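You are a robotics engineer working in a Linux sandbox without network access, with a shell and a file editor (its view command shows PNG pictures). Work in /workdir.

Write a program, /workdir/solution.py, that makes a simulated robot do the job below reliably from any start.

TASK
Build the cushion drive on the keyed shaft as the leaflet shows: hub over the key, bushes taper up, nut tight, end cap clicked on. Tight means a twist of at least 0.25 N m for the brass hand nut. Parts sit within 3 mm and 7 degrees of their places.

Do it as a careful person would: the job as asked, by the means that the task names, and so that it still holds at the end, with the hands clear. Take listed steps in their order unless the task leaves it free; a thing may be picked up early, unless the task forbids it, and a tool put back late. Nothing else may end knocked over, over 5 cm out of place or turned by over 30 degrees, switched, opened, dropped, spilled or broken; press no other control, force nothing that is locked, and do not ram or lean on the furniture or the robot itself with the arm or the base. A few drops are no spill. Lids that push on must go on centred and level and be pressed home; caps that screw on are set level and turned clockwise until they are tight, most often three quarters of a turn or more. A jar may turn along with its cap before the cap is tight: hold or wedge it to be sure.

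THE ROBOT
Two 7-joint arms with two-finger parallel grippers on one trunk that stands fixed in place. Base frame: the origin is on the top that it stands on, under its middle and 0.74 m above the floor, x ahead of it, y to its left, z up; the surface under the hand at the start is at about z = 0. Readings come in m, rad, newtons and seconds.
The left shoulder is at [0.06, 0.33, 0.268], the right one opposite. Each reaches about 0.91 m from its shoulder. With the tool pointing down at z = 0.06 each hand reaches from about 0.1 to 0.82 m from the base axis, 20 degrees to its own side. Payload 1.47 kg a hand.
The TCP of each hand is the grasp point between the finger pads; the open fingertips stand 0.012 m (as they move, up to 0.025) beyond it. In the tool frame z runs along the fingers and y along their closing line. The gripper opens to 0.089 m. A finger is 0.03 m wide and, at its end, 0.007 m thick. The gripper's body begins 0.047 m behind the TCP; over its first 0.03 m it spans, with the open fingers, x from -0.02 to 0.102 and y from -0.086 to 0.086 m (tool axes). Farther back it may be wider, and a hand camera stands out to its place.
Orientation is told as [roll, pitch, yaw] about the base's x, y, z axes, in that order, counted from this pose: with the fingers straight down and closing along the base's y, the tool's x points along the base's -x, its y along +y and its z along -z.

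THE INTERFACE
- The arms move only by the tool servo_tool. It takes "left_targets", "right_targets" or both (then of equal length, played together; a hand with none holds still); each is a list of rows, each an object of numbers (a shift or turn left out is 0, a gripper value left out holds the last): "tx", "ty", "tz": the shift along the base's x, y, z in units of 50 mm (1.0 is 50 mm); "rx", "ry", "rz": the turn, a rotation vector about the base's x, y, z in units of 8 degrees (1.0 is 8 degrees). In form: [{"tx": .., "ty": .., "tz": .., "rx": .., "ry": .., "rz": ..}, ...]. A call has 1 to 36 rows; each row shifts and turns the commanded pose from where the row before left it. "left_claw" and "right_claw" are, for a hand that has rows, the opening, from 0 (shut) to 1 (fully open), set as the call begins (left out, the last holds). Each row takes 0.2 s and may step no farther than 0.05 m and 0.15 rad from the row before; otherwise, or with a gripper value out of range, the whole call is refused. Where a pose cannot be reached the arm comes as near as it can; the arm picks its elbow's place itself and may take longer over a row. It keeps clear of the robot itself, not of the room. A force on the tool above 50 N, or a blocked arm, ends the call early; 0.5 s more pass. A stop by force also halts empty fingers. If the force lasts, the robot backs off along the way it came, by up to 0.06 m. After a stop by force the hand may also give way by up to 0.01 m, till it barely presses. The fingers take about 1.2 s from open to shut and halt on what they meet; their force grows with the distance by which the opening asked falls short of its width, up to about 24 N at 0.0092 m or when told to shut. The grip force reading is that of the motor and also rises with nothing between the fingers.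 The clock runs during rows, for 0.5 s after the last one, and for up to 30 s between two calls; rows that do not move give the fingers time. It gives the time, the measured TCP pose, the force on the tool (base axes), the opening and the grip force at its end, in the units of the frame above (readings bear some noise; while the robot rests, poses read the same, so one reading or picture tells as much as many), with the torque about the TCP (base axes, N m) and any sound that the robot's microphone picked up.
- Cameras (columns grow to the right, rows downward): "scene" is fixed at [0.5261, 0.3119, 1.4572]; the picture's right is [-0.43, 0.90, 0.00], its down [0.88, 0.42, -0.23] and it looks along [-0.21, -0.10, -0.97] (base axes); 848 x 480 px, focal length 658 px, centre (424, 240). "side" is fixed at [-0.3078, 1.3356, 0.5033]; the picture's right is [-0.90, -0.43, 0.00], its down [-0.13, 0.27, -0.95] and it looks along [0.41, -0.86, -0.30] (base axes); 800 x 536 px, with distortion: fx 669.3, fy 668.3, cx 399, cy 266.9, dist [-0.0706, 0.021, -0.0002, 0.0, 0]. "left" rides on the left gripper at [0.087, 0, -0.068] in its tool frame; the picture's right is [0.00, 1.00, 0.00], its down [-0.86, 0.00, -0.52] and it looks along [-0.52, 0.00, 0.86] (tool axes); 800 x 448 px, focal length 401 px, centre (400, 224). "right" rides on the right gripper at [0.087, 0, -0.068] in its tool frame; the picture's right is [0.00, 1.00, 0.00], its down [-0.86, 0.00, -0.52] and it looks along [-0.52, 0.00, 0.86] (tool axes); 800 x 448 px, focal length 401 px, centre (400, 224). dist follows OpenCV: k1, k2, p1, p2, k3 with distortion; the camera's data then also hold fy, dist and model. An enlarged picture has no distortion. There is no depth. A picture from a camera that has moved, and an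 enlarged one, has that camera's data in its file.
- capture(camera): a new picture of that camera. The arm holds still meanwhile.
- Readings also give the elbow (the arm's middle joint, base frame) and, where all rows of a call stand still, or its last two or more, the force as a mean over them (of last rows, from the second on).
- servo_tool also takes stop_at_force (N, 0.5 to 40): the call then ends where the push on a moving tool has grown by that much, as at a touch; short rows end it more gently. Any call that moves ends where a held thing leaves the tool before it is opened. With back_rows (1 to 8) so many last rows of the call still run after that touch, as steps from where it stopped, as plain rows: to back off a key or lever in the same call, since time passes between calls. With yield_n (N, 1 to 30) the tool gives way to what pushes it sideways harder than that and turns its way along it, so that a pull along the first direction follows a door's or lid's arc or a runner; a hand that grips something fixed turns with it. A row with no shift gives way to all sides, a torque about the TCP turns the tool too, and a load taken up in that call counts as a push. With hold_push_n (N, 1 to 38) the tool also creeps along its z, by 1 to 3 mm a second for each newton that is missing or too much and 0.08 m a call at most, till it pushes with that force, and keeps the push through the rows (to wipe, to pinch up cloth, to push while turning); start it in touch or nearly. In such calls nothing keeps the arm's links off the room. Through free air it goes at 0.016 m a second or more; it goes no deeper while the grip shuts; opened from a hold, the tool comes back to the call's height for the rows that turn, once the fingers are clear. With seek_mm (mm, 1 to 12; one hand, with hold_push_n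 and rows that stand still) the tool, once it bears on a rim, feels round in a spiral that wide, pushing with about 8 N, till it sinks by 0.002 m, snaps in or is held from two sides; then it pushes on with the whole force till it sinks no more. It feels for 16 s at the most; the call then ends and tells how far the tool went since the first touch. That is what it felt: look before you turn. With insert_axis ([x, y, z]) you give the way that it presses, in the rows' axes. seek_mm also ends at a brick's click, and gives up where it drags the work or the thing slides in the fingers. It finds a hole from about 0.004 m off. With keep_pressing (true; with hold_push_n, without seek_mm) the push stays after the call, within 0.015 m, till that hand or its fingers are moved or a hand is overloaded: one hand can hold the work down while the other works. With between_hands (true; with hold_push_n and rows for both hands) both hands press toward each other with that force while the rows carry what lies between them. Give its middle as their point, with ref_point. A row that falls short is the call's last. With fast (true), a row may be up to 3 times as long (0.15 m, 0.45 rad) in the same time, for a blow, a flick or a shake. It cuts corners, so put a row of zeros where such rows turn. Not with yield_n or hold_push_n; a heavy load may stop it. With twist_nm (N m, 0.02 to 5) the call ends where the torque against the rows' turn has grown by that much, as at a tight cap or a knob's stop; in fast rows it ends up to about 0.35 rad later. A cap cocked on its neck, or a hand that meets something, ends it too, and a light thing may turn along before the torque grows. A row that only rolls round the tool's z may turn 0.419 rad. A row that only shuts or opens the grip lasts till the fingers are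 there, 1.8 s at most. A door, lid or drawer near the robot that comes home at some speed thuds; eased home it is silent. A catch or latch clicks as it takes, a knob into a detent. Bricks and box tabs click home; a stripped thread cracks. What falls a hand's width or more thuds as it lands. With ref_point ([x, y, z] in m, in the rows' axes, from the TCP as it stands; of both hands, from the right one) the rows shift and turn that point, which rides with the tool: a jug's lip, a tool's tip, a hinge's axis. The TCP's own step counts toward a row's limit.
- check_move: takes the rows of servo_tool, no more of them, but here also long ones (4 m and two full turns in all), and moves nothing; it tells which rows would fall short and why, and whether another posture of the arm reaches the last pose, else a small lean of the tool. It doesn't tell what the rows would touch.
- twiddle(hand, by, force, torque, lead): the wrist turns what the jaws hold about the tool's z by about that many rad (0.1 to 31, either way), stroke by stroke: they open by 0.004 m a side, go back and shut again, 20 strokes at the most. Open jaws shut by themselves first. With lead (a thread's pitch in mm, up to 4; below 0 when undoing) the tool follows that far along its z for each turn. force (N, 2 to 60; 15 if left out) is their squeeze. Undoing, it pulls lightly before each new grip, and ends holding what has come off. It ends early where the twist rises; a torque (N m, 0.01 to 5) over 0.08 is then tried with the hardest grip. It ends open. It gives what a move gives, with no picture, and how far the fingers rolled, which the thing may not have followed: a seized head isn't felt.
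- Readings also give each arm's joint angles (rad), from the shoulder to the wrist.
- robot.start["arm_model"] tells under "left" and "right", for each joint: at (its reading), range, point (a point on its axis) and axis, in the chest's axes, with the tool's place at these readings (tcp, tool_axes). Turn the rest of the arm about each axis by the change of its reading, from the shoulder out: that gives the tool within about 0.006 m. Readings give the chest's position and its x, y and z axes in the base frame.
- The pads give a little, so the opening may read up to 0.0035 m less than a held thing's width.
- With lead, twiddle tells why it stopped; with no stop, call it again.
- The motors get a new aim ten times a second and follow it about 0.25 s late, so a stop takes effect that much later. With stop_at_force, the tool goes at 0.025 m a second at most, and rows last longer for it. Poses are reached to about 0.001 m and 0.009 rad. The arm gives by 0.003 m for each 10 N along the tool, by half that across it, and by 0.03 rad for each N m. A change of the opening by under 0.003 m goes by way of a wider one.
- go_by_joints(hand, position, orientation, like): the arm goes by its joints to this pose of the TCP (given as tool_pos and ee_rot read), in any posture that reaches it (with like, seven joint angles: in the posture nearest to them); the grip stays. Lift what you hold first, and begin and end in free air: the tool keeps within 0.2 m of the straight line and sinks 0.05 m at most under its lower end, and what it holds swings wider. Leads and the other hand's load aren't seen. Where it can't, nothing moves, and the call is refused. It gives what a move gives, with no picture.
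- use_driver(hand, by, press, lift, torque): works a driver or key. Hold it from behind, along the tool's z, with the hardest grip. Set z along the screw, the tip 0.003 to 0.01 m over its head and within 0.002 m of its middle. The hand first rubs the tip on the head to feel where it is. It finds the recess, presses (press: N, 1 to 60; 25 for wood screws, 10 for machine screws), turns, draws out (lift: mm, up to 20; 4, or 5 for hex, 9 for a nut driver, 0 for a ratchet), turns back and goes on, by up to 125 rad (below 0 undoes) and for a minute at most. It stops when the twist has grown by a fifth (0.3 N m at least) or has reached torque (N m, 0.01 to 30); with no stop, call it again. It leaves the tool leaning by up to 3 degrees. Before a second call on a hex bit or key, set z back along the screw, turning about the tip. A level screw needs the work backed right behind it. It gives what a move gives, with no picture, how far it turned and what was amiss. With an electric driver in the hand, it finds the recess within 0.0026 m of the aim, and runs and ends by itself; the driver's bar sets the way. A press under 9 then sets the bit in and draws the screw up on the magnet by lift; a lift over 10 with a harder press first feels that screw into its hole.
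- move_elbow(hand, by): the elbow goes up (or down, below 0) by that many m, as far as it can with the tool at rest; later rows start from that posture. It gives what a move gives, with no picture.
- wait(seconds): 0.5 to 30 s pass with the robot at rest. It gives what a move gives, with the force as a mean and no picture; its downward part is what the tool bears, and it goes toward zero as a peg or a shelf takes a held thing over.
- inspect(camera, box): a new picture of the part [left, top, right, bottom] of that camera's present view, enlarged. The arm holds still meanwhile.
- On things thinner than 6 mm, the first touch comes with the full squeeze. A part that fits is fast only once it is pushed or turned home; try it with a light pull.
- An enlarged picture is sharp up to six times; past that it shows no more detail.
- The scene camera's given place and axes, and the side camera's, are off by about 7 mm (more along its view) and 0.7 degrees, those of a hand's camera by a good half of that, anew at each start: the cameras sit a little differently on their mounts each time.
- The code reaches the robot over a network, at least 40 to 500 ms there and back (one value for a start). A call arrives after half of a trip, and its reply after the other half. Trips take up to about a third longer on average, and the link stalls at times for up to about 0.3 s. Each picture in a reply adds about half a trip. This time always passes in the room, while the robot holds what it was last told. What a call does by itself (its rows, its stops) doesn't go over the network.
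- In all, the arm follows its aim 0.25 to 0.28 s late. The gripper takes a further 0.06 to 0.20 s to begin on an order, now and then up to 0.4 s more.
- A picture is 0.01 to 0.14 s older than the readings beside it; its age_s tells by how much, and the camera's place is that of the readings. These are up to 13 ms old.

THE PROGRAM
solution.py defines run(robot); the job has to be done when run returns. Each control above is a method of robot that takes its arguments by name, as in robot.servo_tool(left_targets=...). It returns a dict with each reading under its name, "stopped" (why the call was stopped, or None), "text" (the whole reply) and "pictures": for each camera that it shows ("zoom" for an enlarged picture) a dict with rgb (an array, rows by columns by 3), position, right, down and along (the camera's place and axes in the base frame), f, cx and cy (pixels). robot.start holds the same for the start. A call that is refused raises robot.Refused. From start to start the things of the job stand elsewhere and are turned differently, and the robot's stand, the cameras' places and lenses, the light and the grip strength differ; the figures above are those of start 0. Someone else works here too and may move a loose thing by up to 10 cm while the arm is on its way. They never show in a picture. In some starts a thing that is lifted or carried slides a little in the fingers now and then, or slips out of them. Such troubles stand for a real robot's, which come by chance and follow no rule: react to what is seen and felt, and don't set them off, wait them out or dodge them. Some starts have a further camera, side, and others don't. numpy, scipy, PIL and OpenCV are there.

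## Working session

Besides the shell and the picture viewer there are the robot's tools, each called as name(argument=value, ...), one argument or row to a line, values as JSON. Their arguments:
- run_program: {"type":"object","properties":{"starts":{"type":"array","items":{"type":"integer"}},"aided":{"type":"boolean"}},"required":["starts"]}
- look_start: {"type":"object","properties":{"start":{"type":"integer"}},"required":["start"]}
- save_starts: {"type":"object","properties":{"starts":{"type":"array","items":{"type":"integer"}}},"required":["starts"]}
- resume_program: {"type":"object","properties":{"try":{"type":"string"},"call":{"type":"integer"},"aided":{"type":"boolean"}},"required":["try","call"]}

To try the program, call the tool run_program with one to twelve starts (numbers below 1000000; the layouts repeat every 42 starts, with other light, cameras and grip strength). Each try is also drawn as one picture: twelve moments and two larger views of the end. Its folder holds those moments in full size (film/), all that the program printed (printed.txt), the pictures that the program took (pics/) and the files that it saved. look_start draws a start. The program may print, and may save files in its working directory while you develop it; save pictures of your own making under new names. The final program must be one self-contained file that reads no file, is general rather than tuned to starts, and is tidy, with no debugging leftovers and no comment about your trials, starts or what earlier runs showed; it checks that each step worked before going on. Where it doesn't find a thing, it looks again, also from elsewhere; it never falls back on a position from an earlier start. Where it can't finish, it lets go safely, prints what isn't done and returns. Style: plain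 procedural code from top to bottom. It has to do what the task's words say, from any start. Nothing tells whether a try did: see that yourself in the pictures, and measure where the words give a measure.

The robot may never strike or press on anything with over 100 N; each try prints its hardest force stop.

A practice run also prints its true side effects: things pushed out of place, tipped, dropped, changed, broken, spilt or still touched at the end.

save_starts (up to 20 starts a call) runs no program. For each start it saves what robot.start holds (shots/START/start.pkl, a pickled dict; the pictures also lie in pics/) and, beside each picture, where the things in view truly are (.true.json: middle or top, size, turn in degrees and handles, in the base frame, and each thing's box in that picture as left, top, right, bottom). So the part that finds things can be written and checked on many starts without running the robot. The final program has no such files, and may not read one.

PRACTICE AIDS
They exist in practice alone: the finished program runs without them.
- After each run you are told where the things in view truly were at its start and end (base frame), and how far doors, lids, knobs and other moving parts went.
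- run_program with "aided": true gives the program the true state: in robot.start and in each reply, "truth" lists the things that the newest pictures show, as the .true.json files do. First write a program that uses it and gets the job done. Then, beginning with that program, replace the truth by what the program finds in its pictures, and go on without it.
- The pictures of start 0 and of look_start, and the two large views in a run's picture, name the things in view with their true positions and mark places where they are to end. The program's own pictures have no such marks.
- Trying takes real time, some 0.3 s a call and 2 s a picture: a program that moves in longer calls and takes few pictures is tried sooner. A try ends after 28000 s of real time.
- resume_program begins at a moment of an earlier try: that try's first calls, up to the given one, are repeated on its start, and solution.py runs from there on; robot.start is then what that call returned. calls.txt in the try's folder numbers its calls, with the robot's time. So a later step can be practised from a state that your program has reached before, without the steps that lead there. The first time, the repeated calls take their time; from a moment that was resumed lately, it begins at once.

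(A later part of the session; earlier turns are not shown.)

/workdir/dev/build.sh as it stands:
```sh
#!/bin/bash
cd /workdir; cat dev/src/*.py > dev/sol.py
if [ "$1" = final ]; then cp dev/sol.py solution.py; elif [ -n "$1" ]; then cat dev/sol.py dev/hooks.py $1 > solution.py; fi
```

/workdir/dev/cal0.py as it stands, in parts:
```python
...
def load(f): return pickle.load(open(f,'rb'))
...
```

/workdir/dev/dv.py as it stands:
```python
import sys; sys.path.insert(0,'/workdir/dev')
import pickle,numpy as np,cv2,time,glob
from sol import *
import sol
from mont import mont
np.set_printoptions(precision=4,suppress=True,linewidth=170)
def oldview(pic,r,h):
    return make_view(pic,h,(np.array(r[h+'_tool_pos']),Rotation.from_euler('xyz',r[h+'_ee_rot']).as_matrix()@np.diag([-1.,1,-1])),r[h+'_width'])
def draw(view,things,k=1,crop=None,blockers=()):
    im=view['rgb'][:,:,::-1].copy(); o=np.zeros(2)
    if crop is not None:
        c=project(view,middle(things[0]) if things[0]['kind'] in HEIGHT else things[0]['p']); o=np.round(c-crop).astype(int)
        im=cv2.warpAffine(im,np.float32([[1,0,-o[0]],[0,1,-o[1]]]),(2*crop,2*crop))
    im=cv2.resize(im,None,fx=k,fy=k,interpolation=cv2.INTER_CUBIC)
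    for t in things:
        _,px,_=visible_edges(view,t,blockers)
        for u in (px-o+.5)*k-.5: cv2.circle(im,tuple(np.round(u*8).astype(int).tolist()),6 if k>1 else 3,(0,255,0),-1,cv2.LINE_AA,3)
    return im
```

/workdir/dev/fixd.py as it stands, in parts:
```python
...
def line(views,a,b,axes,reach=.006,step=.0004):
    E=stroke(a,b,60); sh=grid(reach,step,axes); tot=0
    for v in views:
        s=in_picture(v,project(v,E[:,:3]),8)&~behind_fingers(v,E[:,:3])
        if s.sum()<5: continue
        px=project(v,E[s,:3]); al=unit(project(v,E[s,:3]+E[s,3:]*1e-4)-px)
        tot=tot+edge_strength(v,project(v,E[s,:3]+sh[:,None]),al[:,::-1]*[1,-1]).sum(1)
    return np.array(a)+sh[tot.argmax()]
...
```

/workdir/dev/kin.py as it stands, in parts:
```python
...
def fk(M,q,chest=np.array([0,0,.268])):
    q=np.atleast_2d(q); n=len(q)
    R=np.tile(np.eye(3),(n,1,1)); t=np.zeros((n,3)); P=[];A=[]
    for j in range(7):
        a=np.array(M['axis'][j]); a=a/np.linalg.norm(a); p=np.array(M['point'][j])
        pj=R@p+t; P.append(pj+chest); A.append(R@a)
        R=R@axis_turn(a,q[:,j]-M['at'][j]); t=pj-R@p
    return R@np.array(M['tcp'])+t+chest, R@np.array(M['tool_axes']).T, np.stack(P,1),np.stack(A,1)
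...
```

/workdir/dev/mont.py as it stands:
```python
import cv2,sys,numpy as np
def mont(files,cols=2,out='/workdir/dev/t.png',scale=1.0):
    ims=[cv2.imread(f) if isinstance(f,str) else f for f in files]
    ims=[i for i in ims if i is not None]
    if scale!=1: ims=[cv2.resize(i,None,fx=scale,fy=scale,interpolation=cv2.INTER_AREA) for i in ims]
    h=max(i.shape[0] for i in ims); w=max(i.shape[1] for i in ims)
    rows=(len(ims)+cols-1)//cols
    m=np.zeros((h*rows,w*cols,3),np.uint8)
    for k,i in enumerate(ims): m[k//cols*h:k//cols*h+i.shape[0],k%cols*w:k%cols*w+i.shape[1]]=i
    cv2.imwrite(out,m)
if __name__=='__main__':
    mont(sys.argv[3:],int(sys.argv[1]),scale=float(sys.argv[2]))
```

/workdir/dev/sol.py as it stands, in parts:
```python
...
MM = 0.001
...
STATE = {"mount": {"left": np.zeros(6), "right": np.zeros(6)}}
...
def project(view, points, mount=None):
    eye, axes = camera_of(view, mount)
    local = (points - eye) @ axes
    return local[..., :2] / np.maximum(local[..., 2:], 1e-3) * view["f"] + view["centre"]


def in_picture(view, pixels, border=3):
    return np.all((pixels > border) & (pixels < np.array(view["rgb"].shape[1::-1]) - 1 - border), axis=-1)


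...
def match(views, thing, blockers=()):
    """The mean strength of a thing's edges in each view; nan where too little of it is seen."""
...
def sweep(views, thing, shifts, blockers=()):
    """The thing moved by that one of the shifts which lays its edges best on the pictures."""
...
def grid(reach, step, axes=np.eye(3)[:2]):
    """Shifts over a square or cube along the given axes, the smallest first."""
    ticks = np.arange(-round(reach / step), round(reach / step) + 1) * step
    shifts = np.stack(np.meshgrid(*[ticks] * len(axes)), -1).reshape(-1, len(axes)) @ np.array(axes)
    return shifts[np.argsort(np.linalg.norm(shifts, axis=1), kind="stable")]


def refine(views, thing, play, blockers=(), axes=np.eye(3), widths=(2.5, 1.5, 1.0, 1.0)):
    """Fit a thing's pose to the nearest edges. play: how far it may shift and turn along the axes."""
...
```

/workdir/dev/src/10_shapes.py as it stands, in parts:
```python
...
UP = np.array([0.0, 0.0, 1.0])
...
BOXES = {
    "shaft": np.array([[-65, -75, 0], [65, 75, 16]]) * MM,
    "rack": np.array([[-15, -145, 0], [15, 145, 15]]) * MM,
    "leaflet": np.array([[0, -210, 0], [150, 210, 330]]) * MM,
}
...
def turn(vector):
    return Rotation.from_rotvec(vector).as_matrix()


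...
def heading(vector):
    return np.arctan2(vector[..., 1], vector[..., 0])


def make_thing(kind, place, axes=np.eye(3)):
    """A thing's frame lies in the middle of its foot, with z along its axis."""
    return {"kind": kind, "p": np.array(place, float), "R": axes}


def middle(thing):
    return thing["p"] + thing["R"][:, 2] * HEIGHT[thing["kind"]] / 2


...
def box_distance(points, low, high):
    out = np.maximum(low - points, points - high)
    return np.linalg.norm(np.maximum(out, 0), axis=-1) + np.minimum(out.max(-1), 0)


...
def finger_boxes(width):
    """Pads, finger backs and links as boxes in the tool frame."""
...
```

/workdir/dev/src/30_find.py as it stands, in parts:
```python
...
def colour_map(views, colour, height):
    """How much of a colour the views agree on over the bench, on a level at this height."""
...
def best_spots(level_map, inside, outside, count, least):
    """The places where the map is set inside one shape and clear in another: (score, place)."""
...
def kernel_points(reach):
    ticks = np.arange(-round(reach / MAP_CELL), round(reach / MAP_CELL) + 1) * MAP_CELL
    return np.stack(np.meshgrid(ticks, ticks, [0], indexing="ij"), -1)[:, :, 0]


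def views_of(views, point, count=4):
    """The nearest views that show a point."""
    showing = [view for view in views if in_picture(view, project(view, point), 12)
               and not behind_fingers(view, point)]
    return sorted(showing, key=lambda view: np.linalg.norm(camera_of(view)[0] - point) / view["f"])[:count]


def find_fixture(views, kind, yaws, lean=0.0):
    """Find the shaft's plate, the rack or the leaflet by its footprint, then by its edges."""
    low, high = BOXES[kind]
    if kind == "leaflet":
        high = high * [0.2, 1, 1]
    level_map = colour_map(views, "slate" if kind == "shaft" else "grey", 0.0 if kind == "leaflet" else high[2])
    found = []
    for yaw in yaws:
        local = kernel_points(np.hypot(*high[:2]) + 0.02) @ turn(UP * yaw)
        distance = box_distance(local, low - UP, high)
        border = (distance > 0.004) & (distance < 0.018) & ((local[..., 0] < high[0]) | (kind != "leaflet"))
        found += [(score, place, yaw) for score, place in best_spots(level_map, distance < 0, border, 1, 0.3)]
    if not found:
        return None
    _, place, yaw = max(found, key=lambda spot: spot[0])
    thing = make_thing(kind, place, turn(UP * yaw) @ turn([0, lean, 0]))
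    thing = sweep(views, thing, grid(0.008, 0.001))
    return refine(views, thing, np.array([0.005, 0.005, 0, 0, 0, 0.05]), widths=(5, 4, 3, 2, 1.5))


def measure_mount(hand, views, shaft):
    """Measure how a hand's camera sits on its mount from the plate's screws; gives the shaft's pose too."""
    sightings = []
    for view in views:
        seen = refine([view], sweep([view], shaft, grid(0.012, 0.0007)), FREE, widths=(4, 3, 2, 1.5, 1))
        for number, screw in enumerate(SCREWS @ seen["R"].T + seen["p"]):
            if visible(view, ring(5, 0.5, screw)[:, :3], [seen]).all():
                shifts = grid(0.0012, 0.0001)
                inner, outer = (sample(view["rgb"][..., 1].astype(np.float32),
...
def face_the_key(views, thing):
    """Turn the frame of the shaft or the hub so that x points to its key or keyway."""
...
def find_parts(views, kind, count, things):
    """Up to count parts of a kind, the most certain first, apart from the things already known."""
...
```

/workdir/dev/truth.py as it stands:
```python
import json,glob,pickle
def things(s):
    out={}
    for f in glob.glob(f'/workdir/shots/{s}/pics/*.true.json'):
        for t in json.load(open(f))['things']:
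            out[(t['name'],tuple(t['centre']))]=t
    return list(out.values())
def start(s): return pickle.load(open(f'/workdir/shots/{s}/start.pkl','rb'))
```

View /workdir/dev/t1.png

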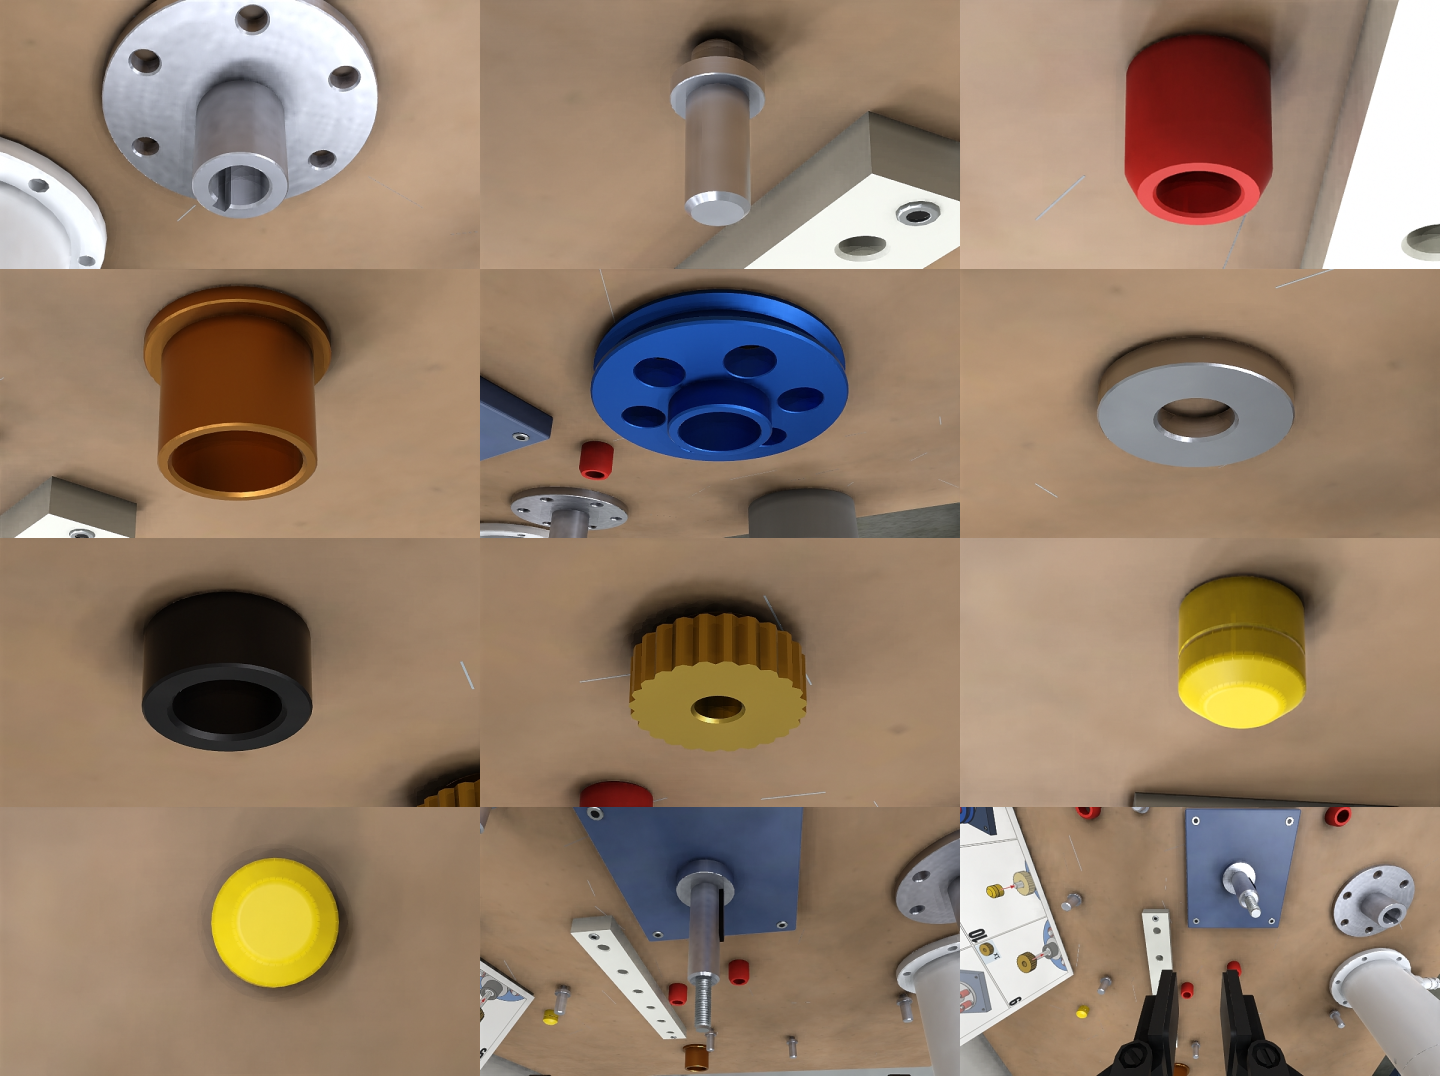

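View /workdir/dev/t.png

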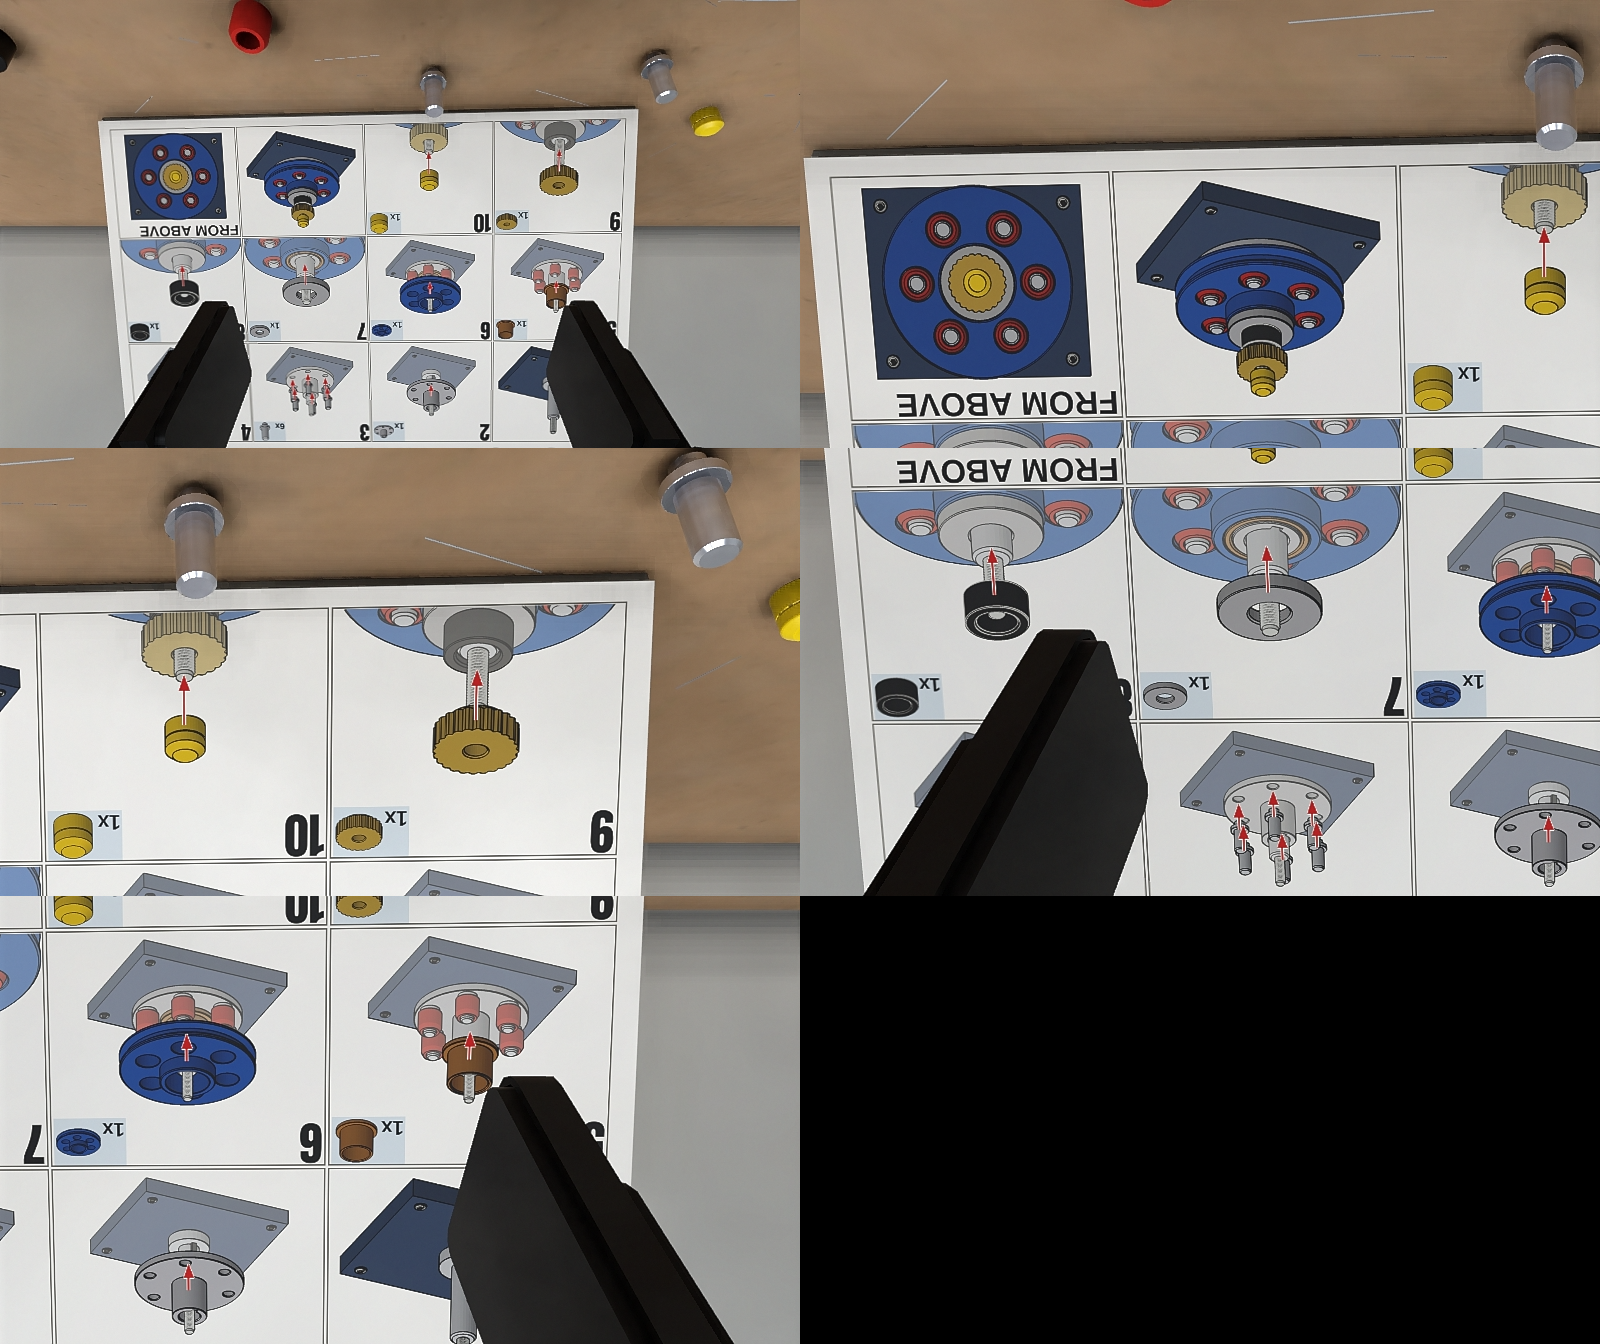

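```bash
cd /workdir/dev; python3 - <<'E'
import re
p='src/10_shapes.py'; s=open(p).read()
s=s.replace('[[-15, -145, 0], [15, 145, 15]]','[[-18, -148.5, 0], [18, 148.5, 14.5]]').replace('[[0, -210, 0], [150, 210, 330]]','[[0, -210, 5], [150, 210, 302]]')
open(p,'w').write(s)
p='src/30_find.py'; s=open(p).read()
a=s.index('def find_fixture'); b=s.index('def measure_mount')
s=s[:a]+'''def find_fixture(views, kind, yaws, lean=0.0):
    """Find the shaft's plate, the rack or the leaflet by its footprint, then by its edges."""
    low, high = BOXES[kind]
    if kind == "leaflet":
        high = high * [0.4, 1, 0]
    level_map = colour_map(views, "slate" if kind == "shaft" else "grey", high[2])
    spots = []
    for yaw in yaws:
        local = kernel_points(np.hypot(*high[:2]) + 0.02) @ turn(UP * yaw)
        distance = box_distance(local, low - UP, high + UP)
        border = (distance > 0.004) & (distance < 0.018) & ((local[..., 0] < high[0]) | (kind != "leaflet"))
        spots += [(score, place, yaw) for score, place in best_spots(level_map, distance < 0, border, 30, 0.3)]
    found = []
    for score, place, yaw in sorted(spots, key=lambda spot: -spot[0]):
        if len(found) < 4 and all(np.linalg.norm(place - thing["p"]) > 0.04 for thing in found):
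            thing = sweep(views, make_thing(kind, place, turn(UP * yaw) @ turn([0, lean, 0])), grid(0.012, 0.0015))
            thing = refine(views, thing, np.array([0.005, 0.005, 0, 0, 0, 0.05]), widths=(5, 4, 3, 2, 1.5))
            found.append({**thing, "merit": score * np.nansum(match(views, thing))})
    return max(found, key=lambda thing: thing["merit"], default=None)


'''+s[b:]
open(p,'w').write(s)
E
./build.sh; cat > tparts.py <<'E'
from dv import *
import truth
NAME={'small steel hub':'hub','drive pin':'pin','red rubber bush':'bush','bronze bearing sleeve':'sleeve','blue pulley':'pulley','thick steel washer':'washer'}
for s in map(int,sys.argv[1:]):
    vs=[];T={}
    for k in range(10):
        h,p,r,t=pickle.load(open(f'../runs/008_start{s}/v{k}.pkl','rb')); vs.append(oldview(p,r,h))
        for x in t: T[(x['name'],tuple(np.round(x['centre'],2)))]=x
    STATE['mount']={'left':np.zeros(6),'right':np.zeros(6)}
    t0=time.time()
    sh=find_fixture(vs,'shaft',np.radians(np.arange(-90,90,6)))
    for h in ['left','right']:
        hv=[v for v in vs if v['hand']==h and in_picture(v,project(v,sh['p']),30)]
        s2=measure_mount(h,hv,sh); sh=s2 or sh
    sh=face_the_key(views_of(vs,sh['p']),sh)
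    rk=find_fixture(vs,'rack',np.radians(np.arange(-90,90,3)))
    lf=find_fixture(vs,'leaflet',np.radians(np.arange(-30,30,3)),np.radians(30))
    print(s,[(t['kind'],t['p'].round(3).tolist(),round(np.degrees(heading(t['R'][:,0])),1),round(t.get('merit',0),2)) for t in (sh,rk,lf) if t],round(time.time()-t0))
    things=[sh,rk,lf]
    for kind,n in [('pulley',1),('hub',1),('washer',1),('sleeve',1),('nut',1),('spacer',1),('bush',6),('cap',1),('pin',6)]:
        t0=time.time(); ps=find_parts(vs,kind,n,things); things+=ps
        tt=[x for x in T.values() if NAME.get(x['name'],'spacer')==kind]
        o=[]
        for p in ps:
            x=min(tt,key=lambda x:np.linalg.norm(x['centre']-middle(p)),default=None)
            o.append(f"m{p['merit']:.2f} t{np.degrees(np.arccos(p['R'][2,2])):.0f}"+(f"/{x['tilt']} e{np.linalg.norm(x['centre']-middle(p))*1000:.1f}" if x else f" {p['p'].round(3)}"))
        print('  ',kind,f'{time.time()-t0:.0f}s',' | '.join(o))
    pickle.dump((things,STATE['mount']),open(f'/tmp/things{s}.pkl','wb'))
E
python3 tparts.py 0 2 11 > /tmp/a.txt 2>&1 & python3 tparts.py 12 19 20 > /tmp/b.txt 2>&1; wait; cat /tmp/a.txt /tmp/b.txt
```

```text
/workdir/dev/tparts.py:26: RuntimeWarning: invalid value encountered in arccos
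  o.append(f"m{p['merit']:.2f} t{np.degrees(np.arccos(p['R'][2,2])):.0f}"+(f"/{x['tilt']} e{np.linalg.norm(x['centre']-middle(p))*1000:.1f}" if x else f" {p['p'].round(3)}"))
0 [('shaft', [0.299, 0.15, -0.0], np.float64(179.9), 0), ('rack', [0.409, 0.35, 0.0], np.float64(-0.0), np.float64(3.93)), ('leaflet', [0.555, 0.133, -0.0], np.float64(0.7), np.float64(0.79))] 7
   pulley 4s m0.84 t0/0 e1.4
   hub 14s m0.70 t0/0 e5.6
   washer 2s m0.85 t0/0 e2.4
   sleeve 2s m0.75 t0/0 e1.4
   nut 3s m0.80 t0 [ 0.398 -0.069  0.   ]
   spacer 5s m0.66 t0 [ 0.485 -0.096 -0.   ]
   bush 6s m0.86 t0/0 e1.6 | m0.86 t0/0 e2.4 | m0.85 t0/0 e1.9 | m0.84 t0/0 e1.1 | m0.84 t0/0 e1.7 | m0.83 t0/0 e1.3
   cap 1s m0.84 t0 [0.561 0.403 0.   ]
   pin 18s m0.71 t0/0 e1.3 | m0.70 t0/0 e1.4 | m0.70 t0/0 e2.7 | m0.62 t0/0 e1.4 | m0.61 t0/0 e1.1 | m0.49 t55/0 e156.4
2 [('shaft', [0.3, -0.049, 0.0], np.float64(-180.0), 0), ('rack', [0.412, 0.151, 0.0], np.float64(-0.7), np.float64(4.1)), ('leaflet', [0.547, -0.083, 0.0], np.float64(2.7), np.float64(2.05))] 5
   pulley 1s m0.79 t0/0 e4.2
   hub 13s m0.64 tnan/0 e0.9
   washer 2s m0.81 t0/0 e0.7
   sleeve 2s m0.65 t0/0 e2.1
   nut 2s m0.74 t0 [ 0.349 -0.313  0.   ]
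   spacer 4s m0.60 t180 [ 0.164 -0.442  0.016]
   bush 6s m0.85 t0/0 e0.6 | m0.84 t0/0 e1.2 | m0.84 t0/0 e1.0 | m0.82 t0/0 e1.0 | m0.82 t0/0 e1.0 | m0.82 t0/0 e1.0
   cap 1s m0.68 t0 [0.486 0.241 0.   ]
   pin 14s m0.72 t0/0 e1.0 | m0.60 t0/0 e3.5 | m0.58 t97/0 e336.0 | m0.52 t0/0 e0.5 | m0.51 t0/0 e1.1 | m0.48 t0/0 e0.8
11 [('shaft', [0.3, -0.051, 0.0], np.float64(-179.8), 0), ('rack', [0.409, 0.15, 0.0], np.float64(-0.0), np.float64(4.05)), ('leaflet', [0.539, -0.119, 0.0], np.float64(1.0), np.float64(2.18))] 6
   pulley 5s m0.79 t0/0 e0.6
   hub 14s m0.46 t0/0 e2.8
   washer 2s m0.83 t0/0 e1.5
   sleeve 1s m0.62 t0/0 e1.9
   nut 2s m0.77 t0 [ 0.094 -0.108  0.   ]
   spacer 4s m0.56 t0 [ 0.224 -0.261  0.   ]
   bush 6s m0.85 t0/0 e1.4 | m0.83 t0/0 e1.3 | m0.81 t0/0 e0.8 | m0.81 t0/0 e1.0 | m0.80 t0/0 e1.8 | m0.80 t0/0 e1.7
   cap 1s m0.69 t0 [ 0.198  0.144 -0.   ]
   pin 22s m0.72 t0/0 e1.1 | m0.69 t97/0 e468.3 | m0.69 t0/0 e0.9 | m0.61 t0/0 e1.1 | m0.57 t0/0 e1.5 | m0.50 t0/0 e1.8
/workdir/dev/tparts.py:26: RuntimeWarning: invalid value encountered in arccos
  o.append(f"m{p['merit']:.2f} t{np.degrees(np.arccos(p['R'][2,2])):.0f}"+(f"/{x['tilt']} e{np.linalg.norm(x['centre']-middle(p))*1000:.1f}" if x else f" {p['p'].round(3)}"))
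12 [('shaft', [0.3, 0.15, -0.0], np.float64(-180.0), 0), ('rack', [0.41, 0.35, 0.0], np.float64(0.0), np.float64(3.79)), ('leaflet', [0.541, 0.126, 0.0], np.float64(-2.2), np.float64(1.81))] 7
   pulley 5s m0.73 t0/0 e0.8
   hub 14s m0.72 t0/0 e0.5
   washer 2s m0.64 t0/0 e0.5
   sleeve 2s m0.72 t0/0 e0.3
   nut 2s m0.70 t0 [ 0.377 -0.144  0.   ]
   spacer 5s m0.43 t0 [ 0.539 -0.137 -0.   ]
   bush 4s m0.84 t0/0 e0.7 | m0.80 t0/0 e0.6 | m0.79 t0/0 e0.6 | m0.79 t0/0 e0.7 | m0.71 t0/0 e4.0 | m0.69 t0/0 e1.6
   cap 1s m0.76 t0 [0.297 0.475 0.   ]
   pin 15s m0.63 t97/0 e181.9 | m0.59 t0/0 e0.4 | m0.58 t0/0 e0.8 | m0.58 t0/0 e0.4 | m0.57 t0/0 e0.4 | m0.47 t0/0 e0.9
19 [('shaft', [0.301, 0.05, -0.0], np.float64(-179.9), 0), ('rack', [0.41, 0.251, 0.0], np.float64(0.1), np.float64(3.7)), ('leaflet', [0.546, 0.064, 0.0], np.float64(0.3), np.float64(1.57))] 6
   pulley 5s m0.58 t0/0 e1.0
   hub 16s m0.66 t0/0 e0.5
   washer 3s m0.44 t0/0 e3.3
   sleeve 3s m0.75 t0/0 e0.5
   nut 2s m0.43 t0 [ 0.465 -0.193  0.   ]
   spacer 6s m0.43 t0 [ 0.409 -0.331  0.   ]
   bush 6s m0.83 t0/0 e1.1 | m0.81 t0/0 e0.7 | m0.81 t0/0 e0.9 | m0.77 t0/0 e0.7 | m0.75 t0/0 e0.8 | m0.51 t0/0 e3.0
   cap 2s m0.77 t0 [0.351 0.327 0.   ]
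   pin 21s m0.68 t97/0 e137.5 | m0.67 t0/0 e0.4 | m0.55 t0/0 e0.8 | m0.54 t0/0 e1.1 | m0.49 t55/0 e146.9 | m0.33 t97/97 e1.9
20 [('shaft', [0.251, 0.1, 0.0], np.float64(-179.9), 0), ('rack', [0.36, 0.301, 0.0], np.float64(0.1), np.float64(3.99)), ('leaflet', [0.507, 0.149, 0.0], np.float64(2.4), np.float64(2.19))] 6
   pulley 5s m0.66 t0/0 e1.8
   hub 8s m0.65 tnan/0 e6.2
   washer 3s m0.43 t0/0 e1.3
   sleeve 1s m0.78 t0/0 e0.6
   nut 2s m0.45 t0 [ 0.472 -0.266 -0.   ]
   spacer 6s m0.51 t0 [ 0.527 -0.131 -0.   ]
   bush 6s m0.84 t0/0 e1.3 | m0.83 t0/0 e1.6 | m0.81 t0/0 e1.1 | m0.69 t0/0 e1.4 | m0.63 t0/0 e5.4 | m0.55 t0/0 e4.7
   cap 1s m0.81 t0 [0.405 0.349 0.   ]
   pin 18s m0.67 t0/0 e1.1 | m0.63 t0/0 e0.5 | m0.50 t0/0 e1.3 | m0.34 t55/0 e393.8 | m0.31 t97/0 e755.5 | m0.28 t52/0 e166.5
```

```bash
cd /workdir/dev; cat > tshow.py <<'E'
from dv import *
ims=[]
for s in map(int,sys.argv[1:]):
    vs=[];T={}
    for k in range(10):
        h,p,r,t=pickle.load(open(f'../runs/008_start{s}/v{k}.pkl','rb')); vs.append(oldview(p,r,h))
        for x in t: T[(x['name'],tuple(np.round(x['centre'],2)))]=x
    things,STATE['mount']=pickle.load(open(f'/tmp/things{s}.pkl','rb'))
    P=[x for x in T.values() if x['name']=='drive pin']
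    print(s,[(x['centre'],x['tilt']) for x in P])
    for t in things:
        if t['kind']=='pin' and min(np.linalg.norm(x['centre']-middle(t)) for x in P)>.01:
            print('  false',middle(t),t['merit']); ims.append(draw(views_of(vs,middle(t))[0],[t],3,40))
    for x in P:
        if min(np.linalg.norm(x['centre']-middle(t)) for t in things if t['kind']=='pin')>.01:
            t=make_thing('pin',np.array(x['centre'])-UP*.018); w=views_of(vs,middle(t)); print('  missed',x['centre'],x['tilt'],len(w))
            if w: im=draw(w[0],[t],3,40); cv2.putText(im,'miss',(5,20),0,.7,(0,0,255),2); ims.append(im)
mont(ims,6)
E
python3 tshow.py 0 2 11 12 19 20
```

```text
0 [([0.414, 0.071, 0.018], 0), ([0.504, 0.329, 0.018], 0), ([0.355, 0.5, 0.018], 0), ([0.096, 0.41, 0.018], 0), ([0.23, 0.557, 0.018], 0), ([0.518, 0.184, 0.018], 0)]
  false [0.6389 0.408  0.0135] 0.4935033406349016Traceback (most recent call last):
  File "/workdir/dev/tshow.py", line 13, in <module>
    print('  false',middle(t),t['merit']); ims.append(draw(views_of(vs,middle(t))[0],[t],3,40))
                                                           ~~~~~~~~~~~~~~~~~~~~~~^^^
IndexError: list index out of range
```

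View /workdir/dev/t.png

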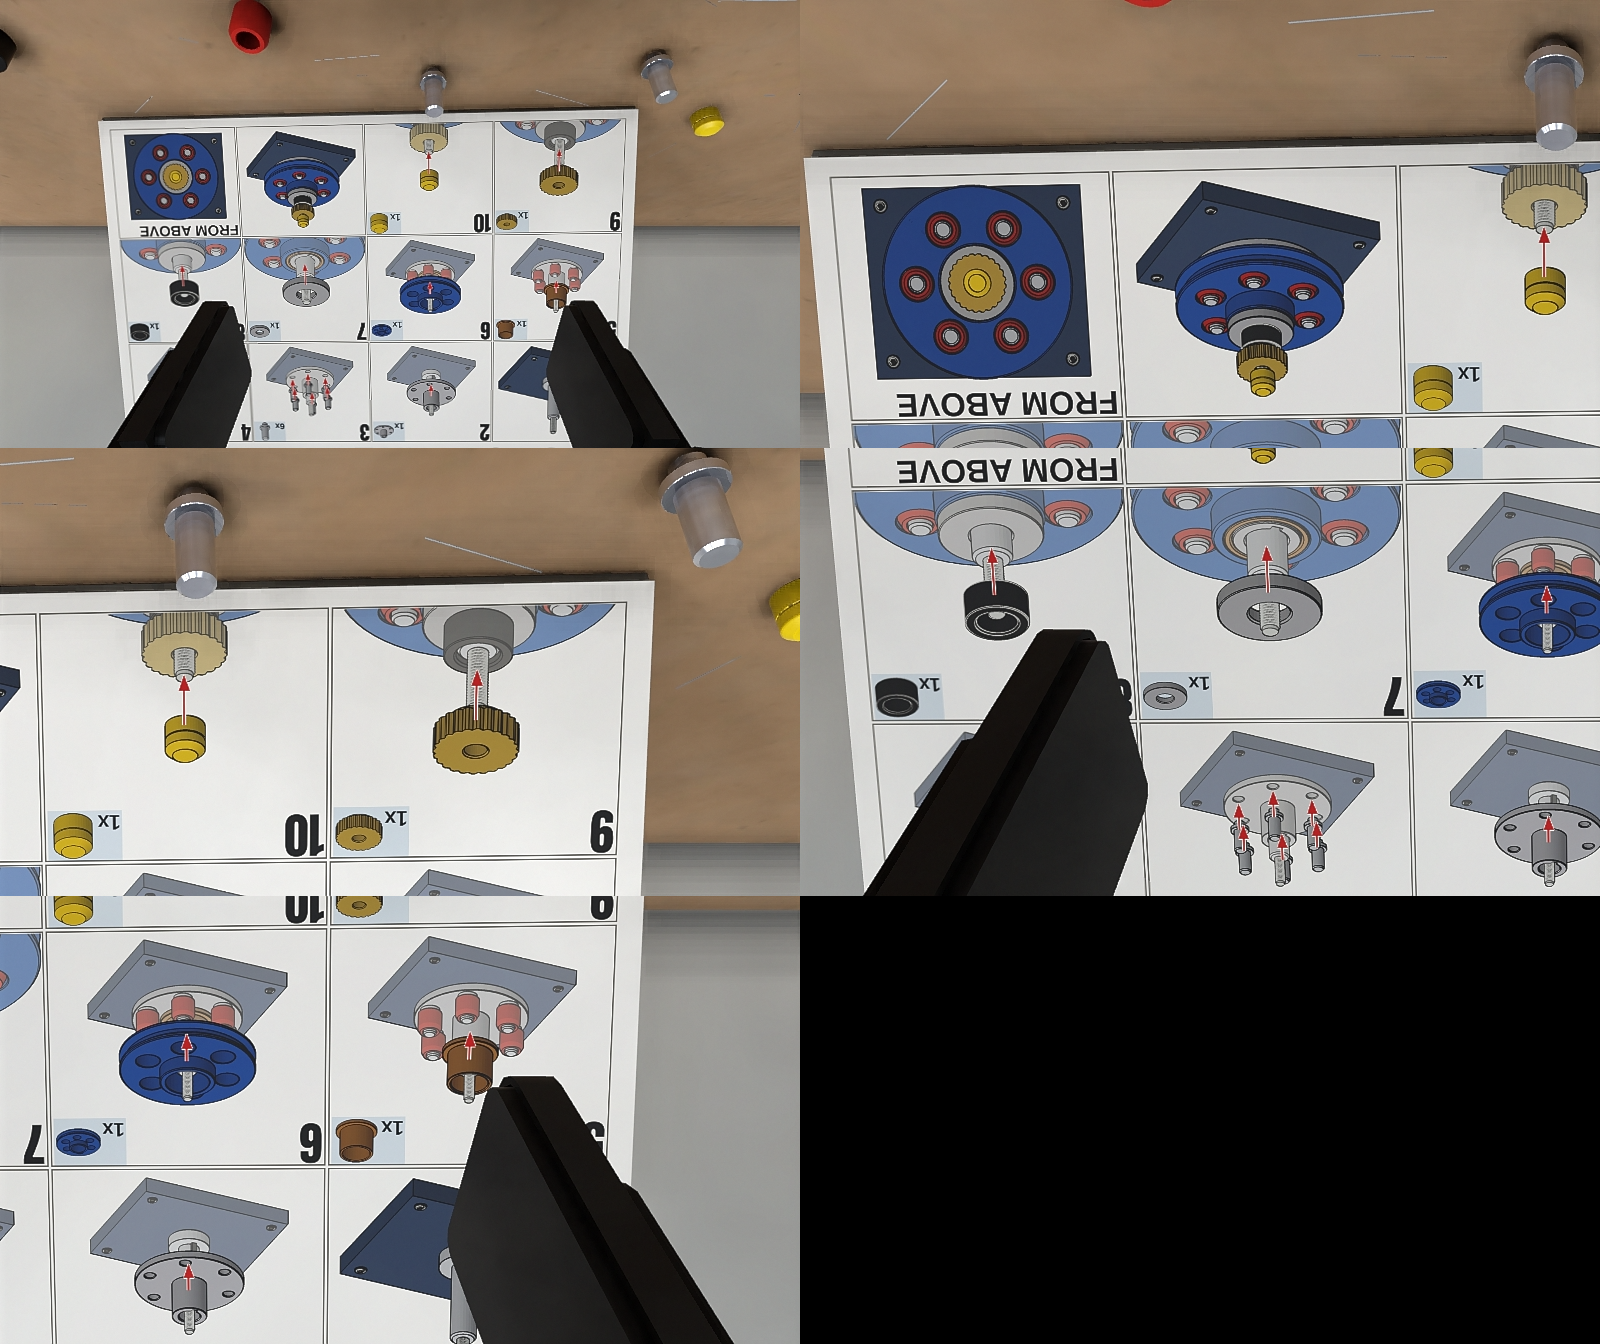

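```bash
cd /workdir/dev; cat > tgrip.py <<'E'
from dv import *
BODY = np.array([[[-20, -50, -77], [20, 50, -47]], [[-40, -52, -170], [40, 52, -77]], [[-58, -30, -125], [-30, 30, -80]], [[70, -25, -105], [118, 25, -58]], [[35, -20, -175], [105, 20, -100]]])*MM
STATE['mount']['left']=np.load('/workdir/dev/m_left0.npy')
ims=[]
for n in ['grip90_0.25','grip180_0.25']:
    p,r=pickle.load(open(f'/workdir/runs/007_start0/{n}.pkl','rb'))
    cam=min(['left','right'],key=lambda h:np.linalg.norm(np.array(r[h+'_tool_pos'])-p['position'])); oth='left' if cam=='right' else 'right'
    v=oldview(p,r,cam); P,R=oldview(p,r,oth)['tool']; print(cam,P,R,r[oth+'_width'])
    im=v['rgb'][:,:,::-1].copy()
    for lo,hi in np.vstack([BODY,finger_boxes(r[oth+'_width'])]):
        c=np.stack(np.meshgrid(*np.column_stack([lo,hi]),indexing='ij'),-1).reshape(-1,3); u=project(v,c@R.T+P).astype(int)
        for i in range(8):
            for b in (1,2,4):
                if not i&b: cv2.line(im,tuple(u[i].tolist()),tuple(u[i|b].tolist()),(0,255,0),1)
    ims+=[im,v['rgb'][:,:,::-1]]
s=cv2.imread('/workdir/shots/0/pics/000_side.png'); ims.append(s[:448])
s=cv2.imread('/workdir/shots/0/pics/000_scene.png'); ims.append(cv2.resize(s[20:244,150:550],None,fx=2,fy=2))
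mont(ims,2)
E
python3 tgrip.py
```

```text
right [0.3496 0.1503 0.2497] [[ 0.0032 -1.     -0.004 ]
 [-1.     -0.0032  0.003 ]
 [-0.003   0.004  -1.    ]] 0.0224
right [0.3499 0.1504 0.2491] [[ 1.      0.0056  0.005 ]
 [ 0.0056 -1.      0.006 ]
 [ 0.005  -0.006  -1.    ]] 0.0222
```

View /workdir/dev/t.png

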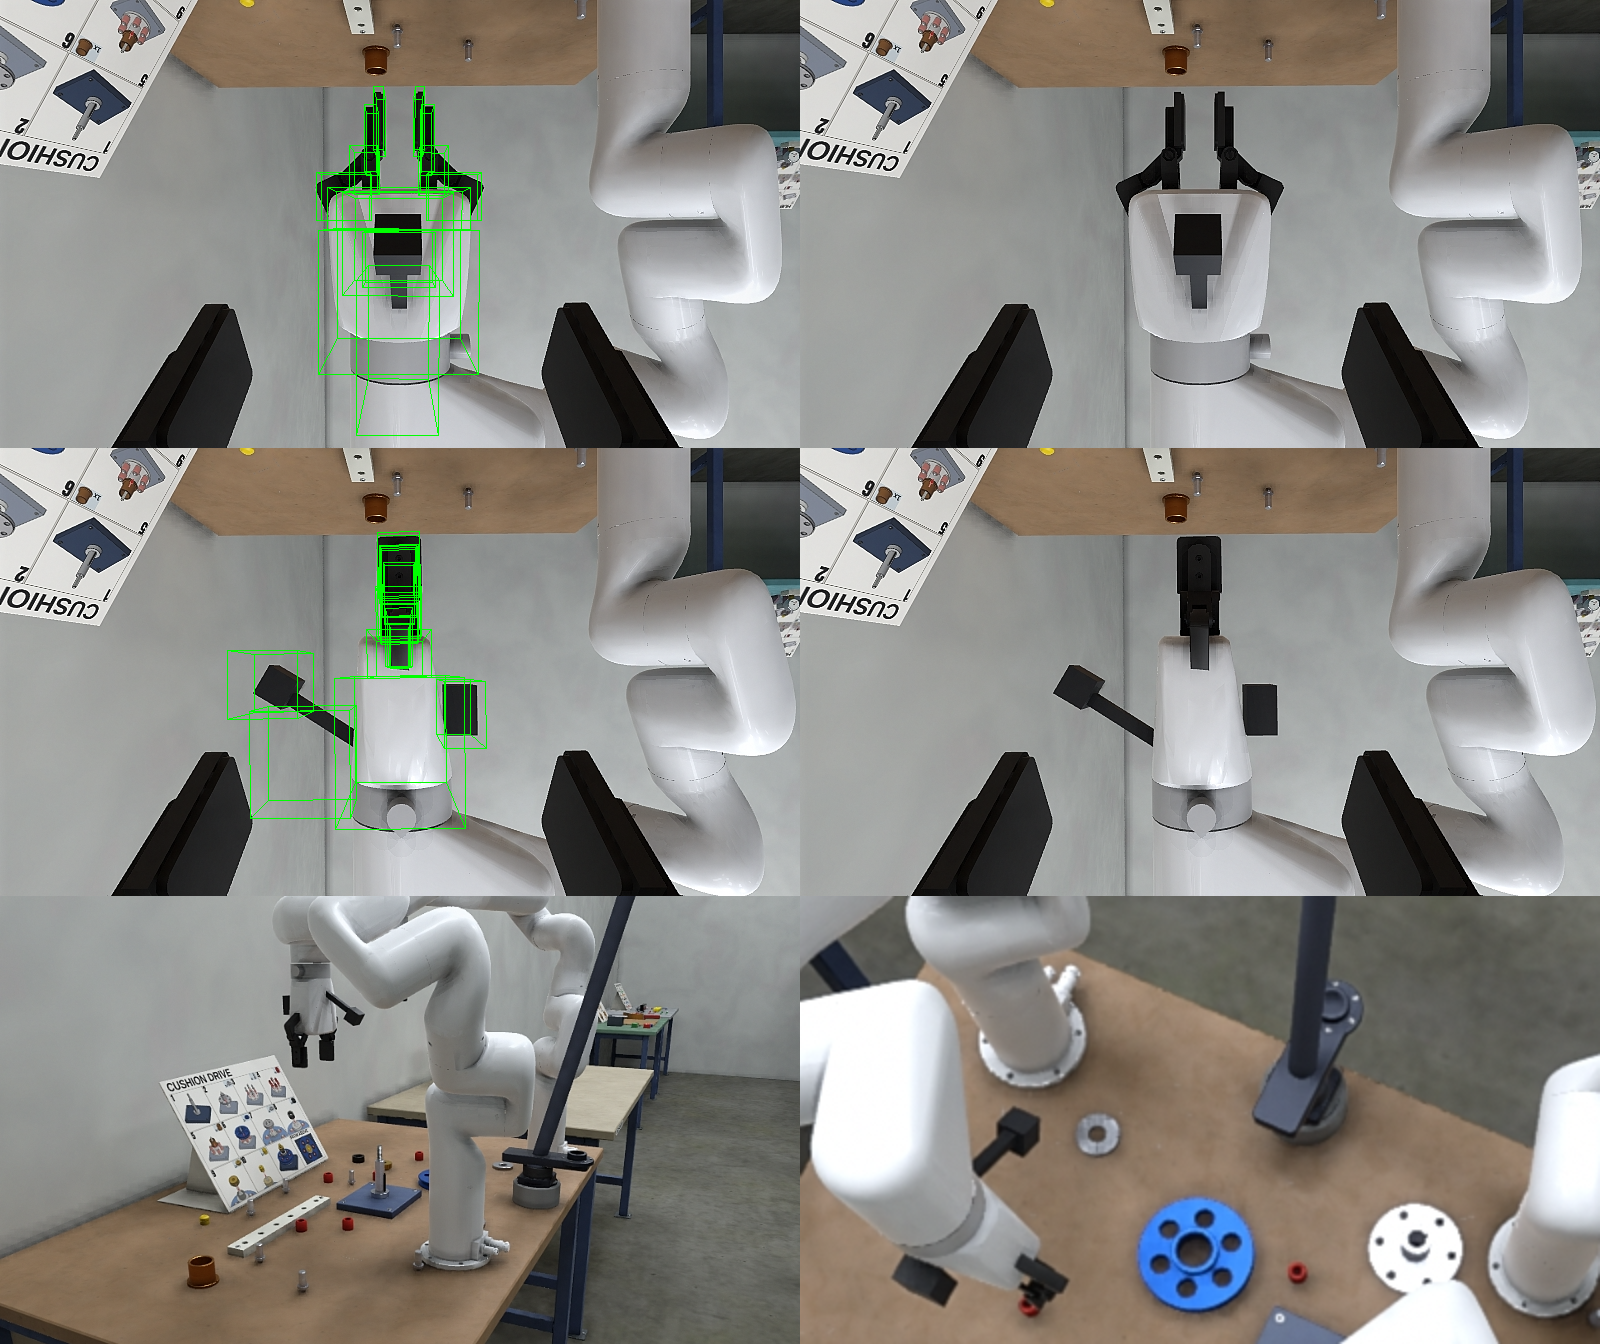

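```bash
cd /workdir/dev; python3 - <<'E'
from dv import *
from truth import start
d=start(0); S=d['pictures']['side']; C=d['pictures']['scene']
def ray(P,u,v): return np.array(P['position']), np.array(P['right'])*(u-P['cx'])/P['f']+np.array(P['down'])*(v-P['cy'])/P['f']+np.array(P['along'])
for n,(u,v) in dict(pole0=(545,255),pole1=(623,0),brk_front=(503,258),brk_back=(592,266),brk_bot=(503,264),foot_l=(513,300),foot_r=(560,300),foot_top=(537,286),foot_bot=(537,306)).items():
    e,r=ray(S,u,v); print(n,e+r*(-e[1]/r[1]))
for n,(u,v) in dict(a=(1253,1115),b=(1290,1135),c=(1340,982),d=(1362,1005)).items():
    e,r=ray(C,(u-800)/2+150,(v-896)/2+20); print(n,e+r*((.1-e[2])/r[2]))
M=d['arm_model']['left']; print(M['range']); 
import kin
for h in ['left','right']:
    M=d['arm_model'][h]; t,R,P,A=kin.fk(M,[0,-.5,0,2.2,0,1.4,0]); print(t,P[0],R[0])
E
```

```text
pole0 [-0.0119  0.      0.1117]
pole1 [-0.1205  0.      0.6015]
brk_front [0.0774 0.     0.0938]
brk_back [-0.1084  0.      0.1006]
brk_bot [0.0767 0.     0.0804]
foot_l [0.0506 0.     0.0024]
foot_r [-0.0497  0.      0.0182]
foot_top [0.0005 0.     0.0418]
foot_bot [-0.0023  0.     -0.0029]
a [ 0.0548 -0.0268  0.1   ]
b [0.0585 0.0204 0.1   ]
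c [-0.1316 -0.009   0.1   ]
d [-0.1165  0.0256  0.1   ]
[[-3.05433, 3.05433], [-2.02458, 2.05949], [-3.05433, 3.05433], [-0.05236, 3.15905], [-3.05433, 3.05433], [-1.65806, 3.10669], [-3.05433, 3.05433]]
[[0.4015 0.33   0.3397]] [[ 0.06    0.33    0.268 ]
 [ 0.06    0.33    0.268 ]
 [-0.0805  0.33    0.5252]
 [-0.0344  0.33    0.5503]
 [ 0.3152  0.33    0.5831]
 [ 0.3152  0.33    0.5831]
 [ 0.3953  0.33    0.4893]] [[ 0.9991 -0.      0.0417]
 [-0.     -1.     -0.0001]
 [ 0.0417  0.0001 -0.9991]]
[[ 0.4015 -0.33    0.3396]] [[ 0.06   -0.33    0.268 ]
 [ 0.06   -0.33    0.268 ]
 [-0.0805 -0.3301  0.5252]
 [-0.0344 -0.33    0.5503]
 [ 0.3152 -0.3301  0.5831]
 [ 0.3152 -0.3301  0.5831]
 [ 0.3953 -0.33    0.4893]] [[ 0.9991 -0.0001  0.0416]
 [-0.0001 -1.     -0.    ]
 [ 0.0416  0.     -0.9991]]
```

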